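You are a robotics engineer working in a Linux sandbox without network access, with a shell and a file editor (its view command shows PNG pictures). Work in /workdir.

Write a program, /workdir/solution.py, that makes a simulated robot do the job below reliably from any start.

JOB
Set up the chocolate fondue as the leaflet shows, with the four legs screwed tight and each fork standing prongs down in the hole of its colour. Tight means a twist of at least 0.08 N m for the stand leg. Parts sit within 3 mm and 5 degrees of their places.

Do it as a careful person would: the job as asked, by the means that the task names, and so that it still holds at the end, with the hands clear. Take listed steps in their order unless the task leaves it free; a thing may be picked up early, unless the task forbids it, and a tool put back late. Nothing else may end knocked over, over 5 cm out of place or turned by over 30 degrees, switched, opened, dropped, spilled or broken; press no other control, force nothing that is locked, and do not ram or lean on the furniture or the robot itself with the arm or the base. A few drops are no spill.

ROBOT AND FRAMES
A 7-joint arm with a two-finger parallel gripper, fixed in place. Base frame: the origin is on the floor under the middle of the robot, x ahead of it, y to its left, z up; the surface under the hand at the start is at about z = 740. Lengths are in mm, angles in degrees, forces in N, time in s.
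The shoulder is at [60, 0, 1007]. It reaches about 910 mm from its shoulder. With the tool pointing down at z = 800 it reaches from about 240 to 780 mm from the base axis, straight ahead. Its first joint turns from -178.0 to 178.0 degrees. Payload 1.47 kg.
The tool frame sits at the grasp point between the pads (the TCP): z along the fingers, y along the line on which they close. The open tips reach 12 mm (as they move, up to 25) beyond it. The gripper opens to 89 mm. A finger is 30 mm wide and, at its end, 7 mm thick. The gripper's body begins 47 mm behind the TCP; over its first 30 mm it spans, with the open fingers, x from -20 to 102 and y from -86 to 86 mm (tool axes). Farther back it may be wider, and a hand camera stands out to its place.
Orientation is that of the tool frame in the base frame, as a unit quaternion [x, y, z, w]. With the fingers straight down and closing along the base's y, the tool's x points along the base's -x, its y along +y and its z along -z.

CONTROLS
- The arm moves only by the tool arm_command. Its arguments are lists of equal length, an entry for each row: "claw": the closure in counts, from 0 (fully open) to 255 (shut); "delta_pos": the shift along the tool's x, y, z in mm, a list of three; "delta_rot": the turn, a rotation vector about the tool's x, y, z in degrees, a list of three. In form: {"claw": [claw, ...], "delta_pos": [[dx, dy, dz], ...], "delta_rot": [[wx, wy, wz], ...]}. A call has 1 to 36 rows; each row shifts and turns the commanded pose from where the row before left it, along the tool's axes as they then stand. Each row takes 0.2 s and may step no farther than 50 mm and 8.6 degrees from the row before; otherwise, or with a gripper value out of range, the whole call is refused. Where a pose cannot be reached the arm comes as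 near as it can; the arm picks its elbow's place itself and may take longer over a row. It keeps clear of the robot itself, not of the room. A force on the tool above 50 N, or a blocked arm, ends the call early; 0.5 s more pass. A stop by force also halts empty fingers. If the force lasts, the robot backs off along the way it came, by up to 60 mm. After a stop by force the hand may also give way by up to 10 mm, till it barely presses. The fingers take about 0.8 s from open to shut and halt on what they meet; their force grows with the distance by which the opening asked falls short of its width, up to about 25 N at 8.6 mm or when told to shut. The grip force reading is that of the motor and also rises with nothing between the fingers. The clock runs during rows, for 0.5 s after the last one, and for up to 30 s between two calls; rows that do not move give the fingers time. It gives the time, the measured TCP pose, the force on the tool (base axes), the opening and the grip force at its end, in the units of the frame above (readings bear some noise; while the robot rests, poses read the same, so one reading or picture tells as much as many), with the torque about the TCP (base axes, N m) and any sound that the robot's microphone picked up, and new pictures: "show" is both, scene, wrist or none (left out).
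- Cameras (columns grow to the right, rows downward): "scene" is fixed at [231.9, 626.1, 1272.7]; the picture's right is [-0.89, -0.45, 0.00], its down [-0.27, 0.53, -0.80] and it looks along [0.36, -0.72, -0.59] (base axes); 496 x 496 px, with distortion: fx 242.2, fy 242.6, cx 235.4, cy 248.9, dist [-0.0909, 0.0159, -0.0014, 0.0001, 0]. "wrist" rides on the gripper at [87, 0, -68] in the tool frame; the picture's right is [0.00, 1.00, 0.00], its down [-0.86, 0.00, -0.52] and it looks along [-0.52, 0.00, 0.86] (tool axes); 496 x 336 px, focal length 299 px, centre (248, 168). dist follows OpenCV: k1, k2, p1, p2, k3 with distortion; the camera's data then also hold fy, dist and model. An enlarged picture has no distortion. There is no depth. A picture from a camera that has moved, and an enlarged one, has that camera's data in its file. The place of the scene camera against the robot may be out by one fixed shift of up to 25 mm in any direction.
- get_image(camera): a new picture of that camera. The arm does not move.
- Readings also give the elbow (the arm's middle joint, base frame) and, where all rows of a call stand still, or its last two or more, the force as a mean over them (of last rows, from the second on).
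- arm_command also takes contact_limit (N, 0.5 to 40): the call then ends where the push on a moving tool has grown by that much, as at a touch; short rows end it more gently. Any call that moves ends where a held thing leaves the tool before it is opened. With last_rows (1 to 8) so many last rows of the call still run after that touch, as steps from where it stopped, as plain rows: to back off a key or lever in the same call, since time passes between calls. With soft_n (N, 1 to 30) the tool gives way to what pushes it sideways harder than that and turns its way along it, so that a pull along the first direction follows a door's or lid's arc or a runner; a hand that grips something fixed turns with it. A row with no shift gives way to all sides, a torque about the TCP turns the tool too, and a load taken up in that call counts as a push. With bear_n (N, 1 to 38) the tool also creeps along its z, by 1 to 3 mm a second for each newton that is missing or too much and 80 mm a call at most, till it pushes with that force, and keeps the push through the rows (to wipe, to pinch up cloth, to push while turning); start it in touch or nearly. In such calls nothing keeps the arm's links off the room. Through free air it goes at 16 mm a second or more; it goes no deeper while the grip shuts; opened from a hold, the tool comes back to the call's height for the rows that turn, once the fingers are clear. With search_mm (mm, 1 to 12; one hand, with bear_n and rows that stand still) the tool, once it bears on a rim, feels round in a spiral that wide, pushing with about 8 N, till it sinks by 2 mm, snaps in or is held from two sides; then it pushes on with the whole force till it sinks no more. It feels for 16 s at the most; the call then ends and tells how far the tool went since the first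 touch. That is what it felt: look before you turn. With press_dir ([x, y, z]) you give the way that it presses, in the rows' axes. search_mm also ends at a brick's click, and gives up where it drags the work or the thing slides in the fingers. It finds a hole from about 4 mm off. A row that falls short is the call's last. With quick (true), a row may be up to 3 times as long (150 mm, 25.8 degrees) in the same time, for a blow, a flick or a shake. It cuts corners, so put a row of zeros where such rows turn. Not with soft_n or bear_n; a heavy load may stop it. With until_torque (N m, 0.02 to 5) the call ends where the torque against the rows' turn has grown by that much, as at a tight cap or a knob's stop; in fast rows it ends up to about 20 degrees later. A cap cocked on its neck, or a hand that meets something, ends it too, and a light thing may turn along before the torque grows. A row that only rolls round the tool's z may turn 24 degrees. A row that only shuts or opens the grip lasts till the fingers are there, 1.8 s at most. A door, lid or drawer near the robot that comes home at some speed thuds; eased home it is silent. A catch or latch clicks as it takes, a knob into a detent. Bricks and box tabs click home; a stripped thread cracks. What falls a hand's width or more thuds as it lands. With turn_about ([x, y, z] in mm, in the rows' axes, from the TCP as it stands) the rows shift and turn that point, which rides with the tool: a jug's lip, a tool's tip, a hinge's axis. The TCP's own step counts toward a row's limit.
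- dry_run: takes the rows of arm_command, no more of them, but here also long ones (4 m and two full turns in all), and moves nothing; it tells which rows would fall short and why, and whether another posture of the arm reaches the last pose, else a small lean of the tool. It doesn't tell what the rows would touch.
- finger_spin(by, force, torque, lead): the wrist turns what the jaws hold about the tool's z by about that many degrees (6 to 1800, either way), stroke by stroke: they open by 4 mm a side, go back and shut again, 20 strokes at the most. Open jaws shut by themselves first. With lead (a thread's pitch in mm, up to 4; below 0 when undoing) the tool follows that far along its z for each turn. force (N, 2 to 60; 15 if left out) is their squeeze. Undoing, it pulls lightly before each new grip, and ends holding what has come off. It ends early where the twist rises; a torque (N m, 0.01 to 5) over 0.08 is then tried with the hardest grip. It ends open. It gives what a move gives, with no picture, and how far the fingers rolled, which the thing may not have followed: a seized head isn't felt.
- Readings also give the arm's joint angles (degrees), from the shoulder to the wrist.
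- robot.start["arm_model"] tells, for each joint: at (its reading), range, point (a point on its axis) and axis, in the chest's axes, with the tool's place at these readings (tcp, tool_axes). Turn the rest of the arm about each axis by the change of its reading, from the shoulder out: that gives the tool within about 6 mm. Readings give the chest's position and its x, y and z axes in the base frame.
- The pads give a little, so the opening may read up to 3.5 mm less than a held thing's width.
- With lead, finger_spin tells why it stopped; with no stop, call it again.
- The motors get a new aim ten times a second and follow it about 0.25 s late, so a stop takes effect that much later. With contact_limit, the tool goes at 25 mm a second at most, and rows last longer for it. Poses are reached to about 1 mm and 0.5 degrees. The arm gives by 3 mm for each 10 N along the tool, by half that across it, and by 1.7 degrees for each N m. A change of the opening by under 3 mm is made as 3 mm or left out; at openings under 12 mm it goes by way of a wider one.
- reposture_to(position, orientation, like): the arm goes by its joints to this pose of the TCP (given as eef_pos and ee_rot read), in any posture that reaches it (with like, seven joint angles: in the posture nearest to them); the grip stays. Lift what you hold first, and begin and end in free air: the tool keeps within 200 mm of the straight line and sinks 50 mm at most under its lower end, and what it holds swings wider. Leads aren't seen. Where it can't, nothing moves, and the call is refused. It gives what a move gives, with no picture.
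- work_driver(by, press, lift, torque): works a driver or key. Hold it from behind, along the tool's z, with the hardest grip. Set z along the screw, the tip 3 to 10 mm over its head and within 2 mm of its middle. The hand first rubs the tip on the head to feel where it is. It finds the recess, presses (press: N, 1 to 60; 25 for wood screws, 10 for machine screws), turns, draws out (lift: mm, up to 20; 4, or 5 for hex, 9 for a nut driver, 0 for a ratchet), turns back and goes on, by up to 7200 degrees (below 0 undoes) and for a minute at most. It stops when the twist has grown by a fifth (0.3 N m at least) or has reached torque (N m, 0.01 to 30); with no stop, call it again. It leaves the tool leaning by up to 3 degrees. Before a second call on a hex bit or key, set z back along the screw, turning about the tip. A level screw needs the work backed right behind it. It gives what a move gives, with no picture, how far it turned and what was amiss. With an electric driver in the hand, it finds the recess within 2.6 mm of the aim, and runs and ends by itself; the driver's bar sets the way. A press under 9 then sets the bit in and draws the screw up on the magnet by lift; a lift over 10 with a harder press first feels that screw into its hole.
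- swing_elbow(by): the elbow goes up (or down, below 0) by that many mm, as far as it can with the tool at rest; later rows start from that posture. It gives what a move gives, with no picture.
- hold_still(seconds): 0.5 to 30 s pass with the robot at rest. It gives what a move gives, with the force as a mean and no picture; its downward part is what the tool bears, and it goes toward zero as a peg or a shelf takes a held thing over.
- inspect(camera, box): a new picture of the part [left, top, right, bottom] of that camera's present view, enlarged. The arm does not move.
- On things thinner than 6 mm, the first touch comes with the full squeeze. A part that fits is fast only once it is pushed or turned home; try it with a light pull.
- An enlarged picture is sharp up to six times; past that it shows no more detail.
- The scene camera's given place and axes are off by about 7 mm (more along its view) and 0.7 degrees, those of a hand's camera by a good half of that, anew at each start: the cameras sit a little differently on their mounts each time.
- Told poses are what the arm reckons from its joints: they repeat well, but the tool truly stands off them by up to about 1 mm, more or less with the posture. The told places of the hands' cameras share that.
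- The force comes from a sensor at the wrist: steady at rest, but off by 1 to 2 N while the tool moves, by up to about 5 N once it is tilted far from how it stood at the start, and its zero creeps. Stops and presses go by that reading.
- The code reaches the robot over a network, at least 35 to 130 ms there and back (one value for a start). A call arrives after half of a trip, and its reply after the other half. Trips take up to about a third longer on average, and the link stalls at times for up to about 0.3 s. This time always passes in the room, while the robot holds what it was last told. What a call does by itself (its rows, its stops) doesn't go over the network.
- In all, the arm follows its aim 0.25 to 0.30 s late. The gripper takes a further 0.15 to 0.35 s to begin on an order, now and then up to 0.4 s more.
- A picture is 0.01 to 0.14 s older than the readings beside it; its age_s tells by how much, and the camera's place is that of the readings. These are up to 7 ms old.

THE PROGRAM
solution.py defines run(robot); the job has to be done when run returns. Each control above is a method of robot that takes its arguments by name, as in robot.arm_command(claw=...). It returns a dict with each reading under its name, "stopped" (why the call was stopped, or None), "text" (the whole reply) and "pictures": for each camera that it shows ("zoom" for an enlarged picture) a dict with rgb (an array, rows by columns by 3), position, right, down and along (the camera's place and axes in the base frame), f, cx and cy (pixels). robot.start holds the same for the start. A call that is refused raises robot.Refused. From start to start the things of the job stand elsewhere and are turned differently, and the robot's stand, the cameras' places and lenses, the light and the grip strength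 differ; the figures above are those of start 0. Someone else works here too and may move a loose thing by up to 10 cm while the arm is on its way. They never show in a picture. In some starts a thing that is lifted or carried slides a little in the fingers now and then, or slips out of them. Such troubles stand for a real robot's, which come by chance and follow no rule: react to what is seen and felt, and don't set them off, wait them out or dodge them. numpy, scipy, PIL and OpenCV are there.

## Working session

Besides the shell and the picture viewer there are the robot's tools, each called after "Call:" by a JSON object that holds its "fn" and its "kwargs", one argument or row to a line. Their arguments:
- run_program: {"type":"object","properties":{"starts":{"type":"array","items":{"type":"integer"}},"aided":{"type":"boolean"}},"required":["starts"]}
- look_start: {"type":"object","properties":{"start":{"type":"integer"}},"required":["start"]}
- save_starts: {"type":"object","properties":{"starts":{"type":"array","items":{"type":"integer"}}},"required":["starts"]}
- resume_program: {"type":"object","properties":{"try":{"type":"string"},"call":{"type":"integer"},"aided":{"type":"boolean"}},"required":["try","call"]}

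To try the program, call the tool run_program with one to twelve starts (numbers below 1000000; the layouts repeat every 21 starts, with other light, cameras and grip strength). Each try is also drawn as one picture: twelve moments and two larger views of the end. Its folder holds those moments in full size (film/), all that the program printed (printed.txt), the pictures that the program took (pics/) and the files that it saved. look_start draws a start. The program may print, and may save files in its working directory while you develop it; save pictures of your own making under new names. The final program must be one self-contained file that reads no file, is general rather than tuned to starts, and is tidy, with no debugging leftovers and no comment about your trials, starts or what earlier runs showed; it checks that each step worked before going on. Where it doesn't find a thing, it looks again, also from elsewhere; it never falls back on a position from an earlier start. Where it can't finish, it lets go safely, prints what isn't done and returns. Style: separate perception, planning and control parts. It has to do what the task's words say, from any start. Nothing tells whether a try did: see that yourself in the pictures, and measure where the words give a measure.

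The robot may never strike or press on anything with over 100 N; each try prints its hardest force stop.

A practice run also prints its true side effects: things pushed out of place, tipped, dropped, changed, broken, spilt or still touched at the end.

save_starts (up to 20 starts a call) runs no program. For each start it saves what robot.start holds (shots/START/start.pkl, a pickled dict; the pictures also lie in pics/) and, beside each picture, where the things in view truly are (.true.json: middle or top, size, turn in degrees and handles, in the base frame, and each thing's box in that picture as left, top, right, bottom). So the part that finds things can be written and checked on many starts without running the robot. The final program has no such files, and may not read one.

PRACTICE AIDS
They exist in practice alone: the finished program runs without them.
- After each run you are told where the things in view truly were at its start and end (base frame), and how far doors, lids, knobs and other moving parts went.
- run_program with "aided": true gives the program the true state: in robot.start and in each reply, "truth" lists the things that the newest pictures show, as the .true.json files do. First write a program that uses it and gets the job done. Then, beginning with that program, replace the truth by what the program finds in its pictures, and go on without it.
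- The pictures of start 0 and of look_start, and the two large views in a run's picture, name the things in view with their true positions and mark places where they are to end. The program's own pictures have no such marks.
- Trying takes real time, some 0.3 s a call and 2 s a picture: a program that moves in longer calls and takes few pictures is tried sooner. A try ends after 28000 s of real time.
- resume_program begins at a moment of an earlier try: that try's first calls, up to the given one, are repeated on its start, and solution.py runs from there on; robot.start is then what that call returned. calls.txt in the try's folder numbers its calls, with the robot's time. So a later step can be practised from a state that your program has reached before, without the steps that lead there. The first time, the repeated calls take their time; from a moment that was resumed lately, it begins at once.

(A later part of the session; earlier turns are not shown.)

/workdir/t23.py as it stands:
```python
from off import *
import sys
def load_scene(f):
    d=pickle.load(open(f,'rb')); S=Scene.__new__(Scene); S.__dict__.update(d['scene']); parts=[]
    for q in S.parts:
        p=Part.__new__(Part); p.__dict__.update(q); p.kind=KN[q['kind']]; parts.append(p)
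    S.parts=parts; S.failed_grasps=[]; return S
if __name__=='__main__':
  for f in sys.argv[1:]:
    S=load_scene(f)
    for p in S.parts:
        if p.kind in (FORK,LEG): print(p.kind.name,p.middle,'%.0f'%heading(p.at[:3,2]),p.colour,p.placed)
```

```bash
cd /workdir && cat src/27_strays.py; cat cases.py | head -30
```

```text
# ======================================================================================
# Perception: parts that have fallen and may lie any way
# ======================================================================================

FLOORS = TABLE + np.array([0, SEAT_FLOOR, BOARD_TOP])
POT_GRIP = Outline().sides((8, 58), (9.0, 11.5), 16, POT_HANDLE).end(64, 7, True, at=POT_HANDLE)


@dataclass
class Fall:
    """How to scan for a fallen part."""

    cue: Outline            # edges that look the same however it is spun about its axis
    pivot: float            # where on its axis they are
    patches: list
    tilts: tuple

    def poses(self, height, tilt):
        """The ways in which the part may lie at this tilt, with its pivot at this height."""
        yaws = np.arange(0, 360, 360.0 if not tilt else 5.0 if min(self.tilts) else 18.0)
        return shift(z=height) @ turn(Z, yaws) @ turn(Y, tilt) @ shift(z=-self.pivot)


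def core(height):
    return Z * height + 7 * np.vstack([np.eye(3), -np.eye(3)])


TILTS = (0, 20, 32, 44, 56, 70, 88)
FALLS = {LEG: Fall(LEG.outline, 40, LEG.patches, (90,)),
         FORK: Fall(HANDLE_CUE, 135, HANDLE_PATCH, (90,)),
         HOLDER: Fall(HOLDER.outline, 14, [(core(8), is_yellowish)], TILTS[:4]),
         TEA_LIGHT: Fall(TEA_LIGHT.outline, 16, [(core(16), is_plain)], TILTS[:5]),
         RING: Fall(RING.outline, 13, RING.patches, TILTS[:5]),
         POT: Fall(POT_MOUTH, 61, POT.patches[:1], TILTS[:6]),
         LID: Fall(LID.outline, 8, LID.patches, TILTS[:5]),
         DISH: Fall(DISH.outline, 28, DISH.patches[:1], TILTS)}


def has_tint(colour):
    return lambda rgb: is_dyed(rgb) & (np.linalg.norm(tint(rgb) - tint(colour), axis=-1) < 0.6)


def lie_alike(kind, a, b):
    """Whether a part's axis lies about the same at both poses."""
    return np.linalg.norm(apply(a, kind.box * Z) - apply(b, kind.box * Z), axis=1).max() < 8


def in_depth(views, kind, start):
    """The pose that looks like start in the first view, and fits the others as well."""
    fall = FALLS[kind]
    pivot = apply(start, fall.pivot * Z)
    sight = unit(pivot - views[0].eye)
    hinge = unit(np.cross(sight, start[:3, 2] + 0.001 * X))
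    if kind.is_rod:
        rise, swing = grid(np.arange(4, 150, 3.0) + TABLE - pivot[2], span(45, 5))
    else:
        rise, swing = grid(span(24, 3), span(120, 6))
    poses = pose(position=np.outer(rise / sight[2], sight) + pivot) @ turn(hinge, swing) @ shift(*-pivot) @ start
    poses = poses[kind.is_rod | (angle_between(poses[:, :3, 2], Z) < max(fall.tilts) + 12)]
    at = best_of(views, fall.cue, poses, 1.5 if kind.is_rod else 2.0)
    along, yaw = grid(span(24, 2), (0, 180))
    poses = at @ shift(z=fall.pivot + along) @ turn(X, yaw) @ shift(z=-fall.pivot)
    return poses[np.argmax(merit(views, kind, poses, 1.5))] if kind.is_rod else at


def meeting_point(eyes, points, weights):
    """Where the lines of sight from these eyes to these points come nearest to each other."""
    sights = unit(points - eyes)
    across = weights[:, None, None] * (np.eye(3) - sights[:, :, None] * sights[:, None]) + 0.002 * np.eye(3)
    return np.linalg.solve(across.sum(0), (across @ points[..., None]).sum(0))[:, 0]


def handle_match(view, poses):
    """How well a view shows the handle of a pot at these poses."""
    spots, test = POT.patches[-1]
    return score([view], POT_GRIP, poses, 1.0, least=1) * test(sample(view.rgb, view.project(apply(poses, spots)))).mean(-1)


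def fit_freely(views, kind, at, paces, tilts=(0, -1, 1, -2, 2)):
    """The likeness and the pose of a part that lies near this pose, shifted and tilted in any way.

    It is placed in each view by itself, since the arm stands a little off its told poses.
    """
    pivot, eyes = FALLS[kind].pivot, np.array([view.eye for view in views])
    outline = POT_MOUTH if kind is POT else kind.outline_at(at)
    back = shift(z=-pivot)
    lever = np.linalg.norm(outline.edges(back, 1e5 * X)[0], axis=1).max()
    rotation, spots = pose(at[:3, :3]), np.tile(apply(at, pivot * Z), (len(views), 1))
    for pace in paces:
        rolls, pitches = np.degrees(2 * pace / lever) * np.array(grid(tilts, tilts))
        offsets = np.column_stack(grid(span(2, 1), span(2, 1))) * pace
        for _ in range(3):
            turned = rotation @ turn(X, rolls) @ turn(Y, pitches)
            places = [spot + offsets @ view.camera[:3, :2].T for view, spot in zip(views, spots)]
            matches = np.array([score([view], outline, pose(position=place) @ turned[:, None] @ back, 0.4 + 0.8 * pace)
                                for view, place in zip(views, places)])
            best = np.argmax(matches.max(2).sum(0))
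            rotation, spots = turned[best], np.array([p[m.argmax()] for p, m in zip(places, matches[:, best])])
            if not best:
                break
        middle = meeting_point(eyes, spots, np.maximum(matches[:, best].max(1), 0) ** 2)
        sights = unit(spots - eyes)
        spots = eyes + sights * dot(middle - eyes, sights)[:, None]
    poses = shift(*spots.T) @ rotation @ back
    if kind is POT:
        spins = turn(Z, np.arange(0, 360, 1.5))
        poses = poses @ spins[np.argmax(sum(handle_match(view, at @ spins) for view, at in zip(views, poses)))]
    sure = [merit([view], kind, at, 0.5 + paces[-1]) for view, at in zip(views, poses)]
    return float(np.mean(sure / (1 + np.sum((spots - middle) ** 2, 1) / 25))), shift(*middle - spots[0]) @ poses[0]


def fallen_parts(views, kind, scene, heights, colour=None):
    """(likeness, pose) for the ways in which a fallen part that the first view shows may lie, the surest first."""
    fall, starts, kept = FALLS[kind], [], []
    patches = fall.patches if colour is None else [(fall.patches[0][0], has_tint(colour))]
    for height, tilt in itertools.product(TABLE + np.array((25,) if kind.is_rod else heights), fall.tilts):
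        starts += scan(views[0], fall.cue, patches, fall.poses(height, tilt), height, 0.1, depth=99)[:30 if kind.is_rod else 3]
    if kind.is_rod:
        starts = [(merit(views[:1], kind, at, 1.5), at) for at in (first_guess(views[:1], kind, t) for _, t in starts)]
    found = [in_depth(views, kind, start) for _, start in surest(starts)[:10 if kind.is_rod else 40]]
    for _, at in surest((merit(views, kind, at, 1.5), at) for at in found if scene.could_rest(kind, at, 9)):
        if not any(lie_alike(kind, at, other) for other in kept):
            kept.append(at)
    return surest(fit_freely(views, kind, at, (1.5, 0.7)) for at in kept[:8])


def identified(views, kind, start, scene):
    """The likeness of a part near start in close views from different sides, and that part as it lies."""
    paces = (1, 0.5, 0.25)
    starts = [start] if kind.is_rod and upright(start) else [start, in_depth(views, kind, start)]
    sure, at = surest(fit_freely(views, kind, t, paces) for t in starts)[0]
    pivot = apply(at, FALLS[kind].pivot * Z)
    part = Part(kind, at, colour_of(views[0], kind, at), scene.floor_under(pivot), askew=not kind.is_rod)
    for floor in FLOORS if upright(at) and kind is not FORK else ():
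        if abs(floor + FALLS[kind].pivot - pivot[2]) < 9:
            better, level = fit_freely(views, kind, frame(Z, at[:3, 0], np.r_[pivot[:2], floor]), paces, tilts=(0,))
            if better > 0.92 * sure and abs(level[2, 3] - floor) < 3:
                sure, part = max(sure, better), Part(kind, shift(z=floor - level[2, 3]) @ level, part.colour, floor,
                                                     askew=floor > TABLE and kind is RING)
    return sure * scene.could_rest(kind, part.at, 7), part


def leads(views, kind, scene, colour, aim=None):
    """Poses at which a missing part may lie, the likeliest first.

    The views look down side by side or else all at the point `aim`, the first from straight above.
    """
    def fitting(finds):
        finds = [(sure, at) for sure, at in finds if sure > 0.12
                 and (colour is None or any(has_tint(colour)(colour_of(view, kind, at)) for view in views))]
        return surest((sure * (1 if aim is None else np.exp(-np.linalg.norm((apply(at, kind.middle) - aim)[:2]) / 500)), at)
                      for sure, at in finds)

    scanned = views if aim is None or kind is LEG else views[:1]
    usual = [(sure, part.at) for sure, part in find_parts(scanned, kind, scene, FLOORS[::2], 0.12)]
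    yield from (at for sure, at in fitting(usual)[:2] if sure > 0.35)
    others = [on_seat(views, FORK, scene.board @ shift(x, y, FORK_FOOT))[::-1] for x, y in HOLES if kind is FORK]
    for view in views if aim is None else views[:1]:
        nearest = sorted(views, key=lambda other: np.linalg.norm(other.eye - view.eye))[:3 if aim is None else 4]
        others += fallen_parts(nearest, kind, scene, (15, 45) if aim is None else (15, 45, 80, 120, 155), colour)
    yield from (at for _, at in fitting(usual + others))
from t23 import *
import re
TN={'pot': 'fondue pot', 'lid': 'fondue pot lid', 'ring': 'pot ring', 'dish': 'dipping dish', 'fork': 'fondue fork'}
def cases(pat='runs/022_*'):
    out=[]
    for d in sorted(glob.glob(pat)):
        cur=None; st=None
        for l in open(d+'/log.txt'):
            w=l.split()
            if len(w)<3: continue
            if w[2]=='DROP':
                cur=dict(d=d,call=int(w[0]),kind=KN[l.split('DROP ')[1].split(' row')[0]],zoom=[],wide=[],above=[],state=None,found=None); out.append(cur)
                m=re.search(r"from \[([^\]]*)\].*array\(\[([^\]]*)\]\), 'tilt', (\d+)",l); f=np.array(re.search(r"from \[([^\]]*)\]",l).group(1).split(),float); cur['from']=f
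                cur['true']=None if not m else np.array(m.group(2).split(','),float)+[f[0],f[1],TABLE]; cur['tilt']=int(m.group(3)) if m else None
            elif cur is None: continue
            elif w[2]=='STATE' and w[3]=='search' and cur['state'] is None: cur['state']='%s/s%s.state'%(d,w[0])
            elif w[2]=='above' and cur['found'] is None: cur['above'].append('%s/%s_above.pkl'%(d,w[-1]))
            elif w[2]=='FOUND': cur['found']=l
            elif w[2]=='STRAYVIEW': n=int(w[3][1:]); cur['zoom'].append('%s/v%03d_szoom.pkl'%(d,n)); cur['wide'].append('%s/v%03d_swide.pkl'%(d,n-1))
    for c in out: c['id']='%s:%d'%(c['d'][-3:],c['call'])
    return [c for c in out if c['zoom']]
if __name__=='__main__':
    C=[c for c in cases() if c['kind'].name in sys.argv[1].split(',') and (c['tilt'] is None or c['tilt'] not in (0,90) or c['kind'] is DISH and c['tilt']==90 or len(sys.argv)>2)]; ims=[]
    for c in C:
        im=cv2.resize(draw(kv(c['zoom'][0]),[]),None,fx=.6,fy=.6,interpolation=cv2.INTER_AREA); cv2.putText(im,'%s t%s'%(c['id'],c['tilt']),(2,12),0,.45,(0,255,255)); ims.append(im)
    tile(ims,5); print(len(ims))
```

```bash
cd /workdir && ls src && wc -l src/*.py && cat src/22_parts.py
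```

```text
00_base.py
10_dims.py
20_vision.py
22_parts.py
25_board.py
27_strays.py
30_kin.py
35_plan.py
37_grasp.py
38_seats.py
40_arm.py
45_eyes.py
50_hands.py
60_job.py
   142 src/00_base.py
    58 src/10_dims.py
   298 src/20_vision.py
   390 src/22_parts.py
   299 src/25_board.py
   163 src/27_strays.py
   101 src/30_kin.py
   251 src/35_plan.py
   270 src/37_grasp.py
   124 src/38_seats.py
   132 src/40_arm.py
   247 src/45_eyes.py
   205 src/50_hands.py
   145 src/60_job.py
  2825 total


# ======================================================================================
# Perception: what the parts look like
# ======================================================================================


def revolve(profile, at=np.eye(4), pitch=3.5):
    """Points on the surface swept by a line of (radius, height) pairs turning about z."""
    points = []
    for (r0, z0), (r1, z1) in zip(profile, profile[1:]):
        for share in np.linspace(0, 1, int(np.hypot(r1 - r0, z1 - z0) / pitch) + 2):
            radius, count = r0 + share * (r1 - r0), int(2 * np.pi * max(r0, r1) / pitch) + 4
            points.append(radius * direction(np.arange(count) * 360 / count) + Z * (z0 + share * (z1 - z0)))
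    return apply(at, np.vstack(points))


def circle(radius, height):
    return radius * direction(np.arange(0, 360, 20.0)) + Z * height


def strip(heights, offsets=(0,)):
    """Points along a rod's axis, and to either side of it as it lies."""
    height, offset = grid(heights, offsets)
    return np.outer(height, Z) + np.outer(offset, Y)


def is_orange(rgb):
    return (rgb[..., 0] > 1.5 * rgb[..., 1] + 3) & (rgb[..., 0] > 1.8 * rgb[..., 2] + 3)


def is_yellowish(rgb):
    return (rgb[..., 1] > 1.25 * rgb[..., 2] + 5) & (rgb[..., 0] > 0.95 * rgb[..., 1]) & (rgb[..., 0] < 1.9 * rgb[..., 1])


def is_plain(rgb):
    return np.ptp(rgb, axis=-1) < 0.25 * rgb.max(-1) + 10


def is_white(rgb):
    return is_plain(rgb) & (rgb.mean(-1) > 110)


def is_dark(rgb):
    return is_plain(rgb) & (rgb.mean(-1) < 120)


def is_vivid(rgb):
    return np.ptp(rgb, axis=-1) > 0.35 * rgb.max(-1) + 10


def is_dyed(rgb):
    return is_vivid(rgb) | (rgb.min(-1) > 115)


def is_bare(rgb):
    """Whether it may be the table or the board."""
    red, green, blue = np.moveaxis(rgb, -1, 0)
    return ~is_vivid(rgb) | (red > green) & (green > 0.58 * red) & (blue > 0.43 * green)


def is_not(test):
    return lambda rgb: ~test(rgb)


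@dataclass
class Rest:
    """A way in which a part can rest, and how to scan for it."""

    pose: np.ndarray
    height: float           # of its clearest edges
    yaws: tuple = (0,)
    cue: Outline = None     # what to scan for, if not the part's outline and patches
    patches: list = None


@dataclass(eq=False)
class Kind:
    """What parts of one kind have in common."""

    name: str
    count: int
    surface: np.ndarray     # points on it
    outline: Outline
    patches: list           # (points on it, test of their colour)
    rests: list
    bright: tuple = None    # points on it that stand out against other points on or beside it
    sure: float = 0.5       # the likeness in a wide view that needs no closer look
    on_end: Outline = None  # its outline when it stands upright, if that differs

    def __post_init__(self):
        self.box = np.array([self.surface.min(0), self.surface.max(0)])
        self.middle = self.box.mean(0)

    def outline_at(self, poses):
        return self.on_end if self.on_end and upright(poses.reshape(-1, 4, 4)[0]) else self.outline

    @property
    def is_rod(self):
        return self in (LEG, FORK)


def lying(height, slope):
    """The pose of a rod that lies along x with its origin at this height."""
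    return shift(z=TABLE + height) @ turn(Y, 90 - slope)


STANDING = shift(z=TABLE)
ANY_TURN = np.arange(0, 360, 5.0)
POT_HANDLE = shift(52, 0, 44) @ turn(Y, 85)
HANDLE_PATCH = [(strip(np.arange(104, 168, 4), (-2.5, 2.5)), is_dyed)]
HANDLE_CUE = Outline().sides((102, 168), 6.0, 16)
IN_RACK = lying(FORK_REST_HEIGHT, 0)

LEG = Kind(
    "leg", 4, revolve([(11.2, 0), (11.2, 9), (8, 13.4), (8, 70), (3.3, 70), (3.3, 79.5)]),
    Outline().sides((1.5, 8), 11.25, 5).sides((9.7, 12.7), (10.7, 8.35), 3).sides((16, 68), 7.82, 10)
    .sides((71.5, 76.5), 3.35, 4).end(79.4, 2.3, True, 5).end(0, 11.25, False, 9).end(70.2, 7.82, True, 9),
    [(strip(np.arange(3, 68, 4), (-3, 3)), is_dark)],
    [Rest(lying(11.7, -3), 10, ANY_TURN), Rest(STANDING, 5, cue=Outline().rim(5, 11.5), patches=[(circle(9, 5), is_dark)])],
    bright=(strip([72.5, 74.5, 76.5], (-1.8, 0, 1.8)), strip([50, 56, 62, 66], (-4, 0, 4))), sure=1.0,
    on_end=Outline().sides((1.5, 8), 11.25, 3).sides((16, 68), 7.82, 10).end(0, 11.25, False, 7).end(9, 11.25, False, 9)
    .rim(70.2, 7.82, 24).rim(77.9, 3.35, 12).rim(79.5, 1.8, 8))
HOLDER = Kind(
    "tea light holder", 1, revolve([(23.5, 0), (23.5, 15.6), (19.5, 15.6)]),
    Outline().rim(15.6, 23.47).rim(15.6, 20.7).sides((2, 14), 23.5, 2).end(0, 23.3, False),
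    [(circle(21.5, 16), is_yellowish), (circle(8, 12), is_yellowish)],
    [Rest(STANDING, 16)])
TEA_LIGHT = Kind(
    "tea light", 1, revolve([(19.2, 0), (19.2, 18), (0, 18)]),
    Outline().rim(18, 19.2, 48).sides((2, 16), 19.2, 5).end(0, 19, False, 12),
    [(circle(12, 16), is_white), (circle(5, 16), is_white)],
    [Rest(STANDING, 18)], on_end=Outline().rim(18, 19.2, 48))
RING = Kind(
    "ring", 1, np.vstack([revolve([(68, 9.5), (68, 13.5), (44, 13.5)]), revolve([(56, 0), (57, 0)])]),
    Outline().rim(13.7, 68.2, 72).rim(12.9, 43.25, 48),
    [(circle(56, 13.5), is_dark)],
    [Rest(STANDING, 13.5)])
POT = Kind(
    "pot", 1, np.vstack([revolve([(38, 0), (53, 18), (52.4, 62), (48.8, 62), (48.8, 20), (35, 5)]),
                         revolve([(9, 0), (11, 62), (0, 66)], POT_HANDLE)]),
    Outline().rim(61.2, 52.35, 48).rim(61.2, 48.85, 48).sides((8, 58), (9.0, 11.5), 16, POT_HANDLE),
    [(circle(50.6, 62), is_not(is_plain)), (circle(25, 55), is_not(is_orange)),
     (apply(POT_HANDLE, strip(np.arange(10, 60, 5), (-4, 4))), is_orange)],
    [Rest(STANDING, 62, cue=Outline().rim(62, 52.4, 48).rim(62, 48.85, 48), patches=[(circle(25, 55), is_not(is_orange))])])
LID = Kind(
    "lid", 1, revolve([(47, 0), (53.3, 7), (53.3, 9), (8, 20), (13.1, 28), (13.1, 36), (9, 40), (0, 40)]),
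    Outline().rim(7.4, 53.35, 72).rim(40.1, 9.05, 18).end(28, 13.1, False, 9, angles=(0, 180)),
    [(circle(40, 12), is_orange), (circle(25, 16), is_orange)],
    [Rest(STANDING, 7)])
DISH = Kind(
    "dish", 4, revolve([(27.7, 0), (27.7, 32), (24.2, 32), (24.2, 4)]),
    Outline().rim(32, 27.75, 48).rim(32, 25.3, 24).sides((4, 30), 27.75, 7).end(0.7, 27.2, False, 16),
    [(circle(26, 32), is_white), (circle(10, 28), is_plain)],
    [Rest(STANDING, 32)], on_end=Outline().rim(32, 27.75, 48).rim(32, 25.3, 24))
FORK = Kind(
    "fork", 6, revolve([(3.5, 0), (3.5, 20), (2, 25), (2, 100), (6, 100), (6, 170)]),
    Outline().sides((105, 160), 6.0, 16).sides((28, 96), 1.6, 10).sides((3, 17), 3.3, 4)
    .end(99.7, 4.6, False, 7).end(169.3, 3.6, True, 7).sides((163, 168), (5.7, 4.0), 3),
    HANDLE_PATCH + [(strip([103, 105], (-2.5, 2.5)), is_dyed), (strip([165, 167], (-2, 2)), is_dyed),
                    (strip(np.arange(25, 96, 4), (-5, 0, 5)), is_bare)],
    [Rest(IN_RACK, FORK_REST_HEIGHT, ANY_TURN[:36], HANDLE_CUE, HANDLE_PATCH),
     Rest(lying(6, 0), 6, ANY_TURN[:36], HANDLE_CUE, HANDLE_PATCH)],
    bright=(strip(np.arange(104, 150, 5), (-3, 3)), strip(np.arange(104, 150, 5), (-11, 11))), sure=0.45,
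    on_end=Outline().sides((105, 160), 6.0, 16).sides((68, 96), 1.6, 6).end(99.7, 4.6, False, 7)
    .end(169.3, 3.6, True, 7).sides((163, 168), (5.7, 4.0), 3))
KINDS = [POT, LID, RING, DISH, HOLDER, TEA_LIGHT, FORK, LEG]


def merit(views, kind, poses, blur):
    """The score of a part's outline at these poses, marked down where its colours are wrong."""
    result = score(views, kind.outline_at(poses), poses, blur)
    in_hole = kind is FORK and kind.outline_at(poses) is FORK.on_end
    for points, test in HANDLE_PATCH if in_hole else kind.patches:
        pixels = [v.project(apply(poses, points)) for v in views]
        seen = [v.sees(uv) for v, uv in zip(views, pixels)]
        right = sum((test(sample(v.rgb, uv)) & s).sum(-1) for v, uv, s in zip(views, pixels, seen))
        result = result * np.clip((right + 0.5) / (0.7 * sum(s.sum(-1) for s in seen) + 0.5), 0.1, 1)
    if kind.bright and not in_hole:
        light, dark = (np.mean([sample(v.tone, v.project(apply(poses, p))) for v in views], axis=0) for p in kind.bright)
        hidden = ~np.any([v.sees(v.project(apply(poses, kind.bright[0]))) for v in views], axis=0)
        contrast = light - dark.mean(-2, keepdims=True)
        contrast = np.maximum(contrast.max(-1), (np.ptp(contrast, axis=-1) - 0.2) * (kind is FORK))
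        result = result * np.where(hidden, 0.75, np.clip(0.3 + 1.2 * contrast, 0.3, 1)).mean(-1)
    return result


def surest(finds):
    """(likeness, thing) pairs in falling order."""
    return sorted(finds, key=lambda pair: -pair[0])


def showing(views, outline, at, least=0.6):
    """Those of the views that show most of the outline."""
    return [v for v in views if outline.in_picture(at, v)[3].mean() >= least]


def likeness(views, kind, at, blur=0.8):
    """How sure it is, from 0 to 1, that the views show a part of this kind at this pose."""
    views = showing(views, kind.outline_at(at), at)
    return float(merit(views, kind, at, blur)) if views else 0.0


def upright(at):
    return at[2, 2] > 0.9


def pivot_of(kind, at):
    """The middle of what a part is best known by."""
    return np.zeros(3) if upright(at) else 135 * Z if kind is FORK else kind.middle


def first_guess(views, kind, start):
    """The pose near a scan's hit that also tells which way the part points."""
    if not upright(start):
        along, yaws = (span(21, 3), span(10, 5)) if kind is LEG else (span(36, 3), span(2, 2))
        poses = around(start, along, span(3, 3), np.r_[yaws, yaws + 180], pivot_of(kind, start))
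    elif kind is POT:
        poses = around(start, [0], [0], np.arange(0, 360, 1.5))
    else:
        poses = around(start, span(3, 1.5), span(3, 1.5))
    return poses[np.argmax(merit(views, kind, poses, 1.5))]


def nearby(kind, start, limit, step):
    """Poses within limit of start in which a part can rest: shifted and turned on its support only."""
    turns = not upright(start) or kind is POT
    return around(start, span(limit + step * turns, step), span(limit, step), span(turns * (step + limit / 2), step),
                  pivot_of(kind, start))


def settle(views, kind, start, limit):
    """The pose of a part that rests within limit of start."""
    poses = nearby(kind, start, limit, 1.5)
    at = poses[np.argmax(merit(views, kind, poses, 1.2))]
    return best_of(views, kind.outline_at(at), nearby(kind, at, 1, 0.5), 0.5)


def pinpoint(views, kind, start, limit):
    """The same to a fraction of a pixel, by the outline alone, and how well that matches."""
    outline, poses = kind.outline_at(start), nearby(kind, start, limit, 1.5)
    best = poses[np.argsort(-score(views, outline, poses, 1.2))[:4]]
    at = best_of(views, outline, np.concatenate([nearby(kind, t, 1, 0.5) for t in best]), 0.6)
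    fine = fit(views, outline, at, [0.5, 0.5, 0, 0, 0, 0.5 * (not upright(at) or kind is POT)], reaches=(0.8, 0.6))
    matches = score(views, outline, np.array([at, fine]), 0.6)
    return (fine, matches[1]) if matches[1] > matches[0] - 0.03 else (at, matches[0])


def measured(view, kind, start, limit):
    """The same from one close view. A rod that lies may be farther off along its axis, or the other way round."""
    at, match = pinpoint([view], kind, start, limit)
    for yaw, trust in ((0, 1.0), (180, 0.7)) if kind.is_rod and not upright(start) else ():
        poses = around(start, span(30, 2), span(limit, 1.5), yaw + span(9, 3), pivot_of(kind, start))
        other, better = pinpoint([view], kind, best_of([view], kind.outline, poses), 3)
        if trust * better > match:
            at, match = other, better
    return at, match


def vouched(views, kind, at):
    """The mean likeness of a part in all views that show it: they agree only at its true height."""
    sure = [likeness([v], kind, settle([v], kind, at, 1.5)) for v in showing(views, kind.outline, at, 0.7)]
    return sum(sure) / (len(sure) + 0.2)


def colour_of(view, kind, at):
    colours = view.colours(apply(at, kind.patches[0][0]))
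    return np.median(colours, axis=0) if len(colours) else np.zeros(3)


def socket_outline():
    """The four sockets under the ring, as far as they show from a low angle."""
    outline = Outline()
    for x, y in STUDS:
        outline.sides((0.7, 8), 7.5, 6, shift(x, y)).end(0, 7.5, False, 13, shift(x, y), (10, 170))
    return outline


SOCKETS = socket_outline()
RING_FROM_LOW = Outline().rim(13.6, 68.1, 72).rim(13.2, 43.8, 48).end(9.3, 68.1, False, 24, angles=(20, 160)).sides((10, 13), 68.2, 3)
RING_TURNS = np.arange(0, 90, 0.5)


def socket_matches(view, at):
    """How well a view from a low angle shows the sockets of the ring at this pose, for each of the ring's turns."""
    def shifted(start, limit):
        across = pose(view.camera[:3, :3], at[:3, 3])
        return across @ shift(*grid(span(limit, 0.5), span(limit, 0.5))) @ inverse(across) @ start

    def radius_of_sight(height):
        share = (at[2, 3] + height - points[..., 2:]) / (view.eye[2] - points[..., 2:])
        return np.linalg.norm((points + (view.eye - points) * share - at[:3, 3])[..., :2], axis=-1)

    at = best_of([view], RING_FROM_LOW, shifted(at, 5), 0.7)
    poses = shifted(at, 0.5)[:, None] @ turn(Z, RING_TURNS)
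    uv, normals, scale, seen = SOCKETS.in_picture(poses, view)
    points = SOCKETS.edges(poses, view.eye)[0]
    radii = radius_of_sight(9), radius_of_sight(13.5)
    seen &= (np.minimum(*radii) > 69) | (np.maximum(*radii) < 42.5)
    values = dot(sample(view.field(0.6 / np.median(scale)), uv), doubled(normals))
    return np.max(np.sum(values * seen, -1) / np.maximum(seen.sum(-1), 20), axis=0)


def best_turn(matches):
    """The ring's turn that matches best, and by how much it beats all quite different ones."""
    best = RING_TURNS[np.argmax(matches)]
    return best, matches.max() - matches[np.abs(wrap(RING_TURNS - best, 90)) > 8].max()


def as_gripped(view, kind, at):
    """The pose of a part that the fingers have closed on, and which still rests on its support."""
    outline, poses = kind.outline_at(at), around(at, span(3, 0.75), span(3, 0.75))
    near = poses[np.argmax(score([view], outline, poses, 1.0, least=0.3) * (1 - 0.03 * distance(poses, at)))]
    return fit([view], outline, near, [1, 1, 0, 0, 0, 0.5 * (not upright(at))], reaches=(1.5, 1, 0.7))


def in_hand(view, kind, at):
    """The pose of a held part that was at this one, and may have slid or swung between the pads since.

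    Its distance from the camera shows only faintly, so it is taken to have crept straight down
    unless the picture clearly says otherwise.
    """
    def match(poses, blur):
        return score([view], outline, poses, blur, least=0.3)

    def best(downs, acrosses, swings, spread):
        down, across, swing = grid(downs, acrosses, swings)
        poses = pads @ shift(down, across) @ turn(Z, swing) @ inverse(pads) @ at
        doubt = 0.006 * np.abs(down) + 0.02 * np.abs(across) + 0.008 * np.abs(swing)
        return fit([view], outline, poses[np.argmax(match(poses, 1.2) * (1 - doubt))], spread, pads, (2, 1.5, 1, 0.7))

    pads = frame(view.tool[:3, 1], -Z, apply(view.tool, 15 * Z))
    outline, sag = kind.outline_at(at), {LEG: 0.3, POT: 1.0}.get(kind, 0)
    crept = best(np.arange(-1, 4.1, 1), [0], [0], [1, 0, 1, 0, sag, 0])
    slid = best(np.arange(-6, 18.1, 1.5), span(9, 1.5), span(16, 2), [1, 0.1, 0.5, 0, sag, 1])
    return slid if match(slid, 0.8) > 1.2 * match(crept, 0.8) + 0.05 else crept


HANDLE_TOP = Outline().rim(170, 4.09, 32).sides((150, 164), 6.09, 10)
HANDLE_FOOT = Outline().end(98.8, 3.9, False, 9, angles=(40, 140))


def fork_in_hand(top, foot, at):
    """The same for a fork, from enlarged views of the ends of its handle. Its swing shows in the oval of the top."""
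    def poses(moves):
        return sight @ shift(*moves[:3]) @ turn(Z, moves[3]) @ inverse(sight) @ at

    def slides(found):
        return apply(inverse(at) @ found, gripped)[..., 0, :] - gripped

    def matches(moves, blur, share):
        found = poses(moves)
        doubt = np.abs(slides(found)) @ [0.012, 0.012, 0.003] + 0.004 * np.abs(moves[3])
        return score([top], HANDLE_TOP, found, blur, least=1) + share * score([foot], HANDLE_FOOT, found, 0.7, least=1) - doubt

    end, gripped = apply(at, 170 * Z), np.outer([apply(inverse(at) @ top.tool, 15 * Z)[2]], Z)
    sight = frame(top.tool[:3, 1], end - top.eye, end)
    moves = np.array(grid(span(16, 4), span(16, 0.8), span(1.6, 0.8), span(16, 4)))
    match, strides = matches(moves, 0.45, 0), np.array(grid(span(1.6, 1.6), span(0.3, 0.3), span(0.3, 0.3), span(1.6, 1.6)))
    for count, size, blur in ((60, 1, 0.35), (40, 1, 0.3), (20, 0.6, 0.25), (10, 0.35, 0.15), (10, 0.2, 0.15)):
        tries = moves[:, np.argsort(-match)[:count], None] + size * strides[:, None]
        match = matches(tries.reshape(4, -1), blur, 0.5).reshape(count, -1)
        moves, match = tries[:, np.arange(count), match.argmax(1)], match.max(1)
    found = fit([top], HANDLE_TOP, poses(moves[:, np.argmax(match)]), [1.5, 1, 1, 0.5, 0.5, 1.5], sight, (0.4, 0.3, 0.25))
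    return found


POT_MOUTH = Outline().rim(61.2, 52.35, 96).rim(61.2, 48.85, 96)


def under_lid(view, at):
    """The pose of the pot, by the part of its mouth that shows beside the lid above it."""
    poses = around(at, span(3, 0.5), span(3, 0.5))
    near = poses[np.argmax(score([view], POT_MOUTH, poses, 1.0, least=0.1) * (1 - 0.03 * distance(poses, at)))]
    found = fit([view], POT_MOUTH, near, [1, 1, 0, 0, 0, 0], reaches=(1.5, 1, 0.7))
    return found if score([view], POT_MOUTH, found, 0.8, least=0.1) > 0.4 else at


def on_seat(views, kind, at):
    """The pose of a part that was put down at this one, which it may have missed, and how sure that is."""
    if kind is FORK:
        x, y, z = grid(span(6, 0.5), span(6, 0.5), span(6, 2))
        outline, poses, spread = FORK.on_end, at @ shift(z=z) @ turn(X, x) @ turn(Y, y), [0.3, 0.3, 1, 1, 1, 0]
    else:
        outline, poses, spread = kind.outline_at(at), shift(*grid(span(5, 1), span(5, 1), span(8, 1))) @ at, [1, 1, 1, 1, 1, kind is POT]
    found = best_of(views, outline, poses, 1.0)
    if kind is POT:
        found = best_of(views, outline, found @ turn(Z, span(30, 0.5)), 1.0)
    found = fit(views, outline, found, spread, reaches=(2, 1.2, 0.8))
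    return found, float(score(views, outline, found, 0.8))
```

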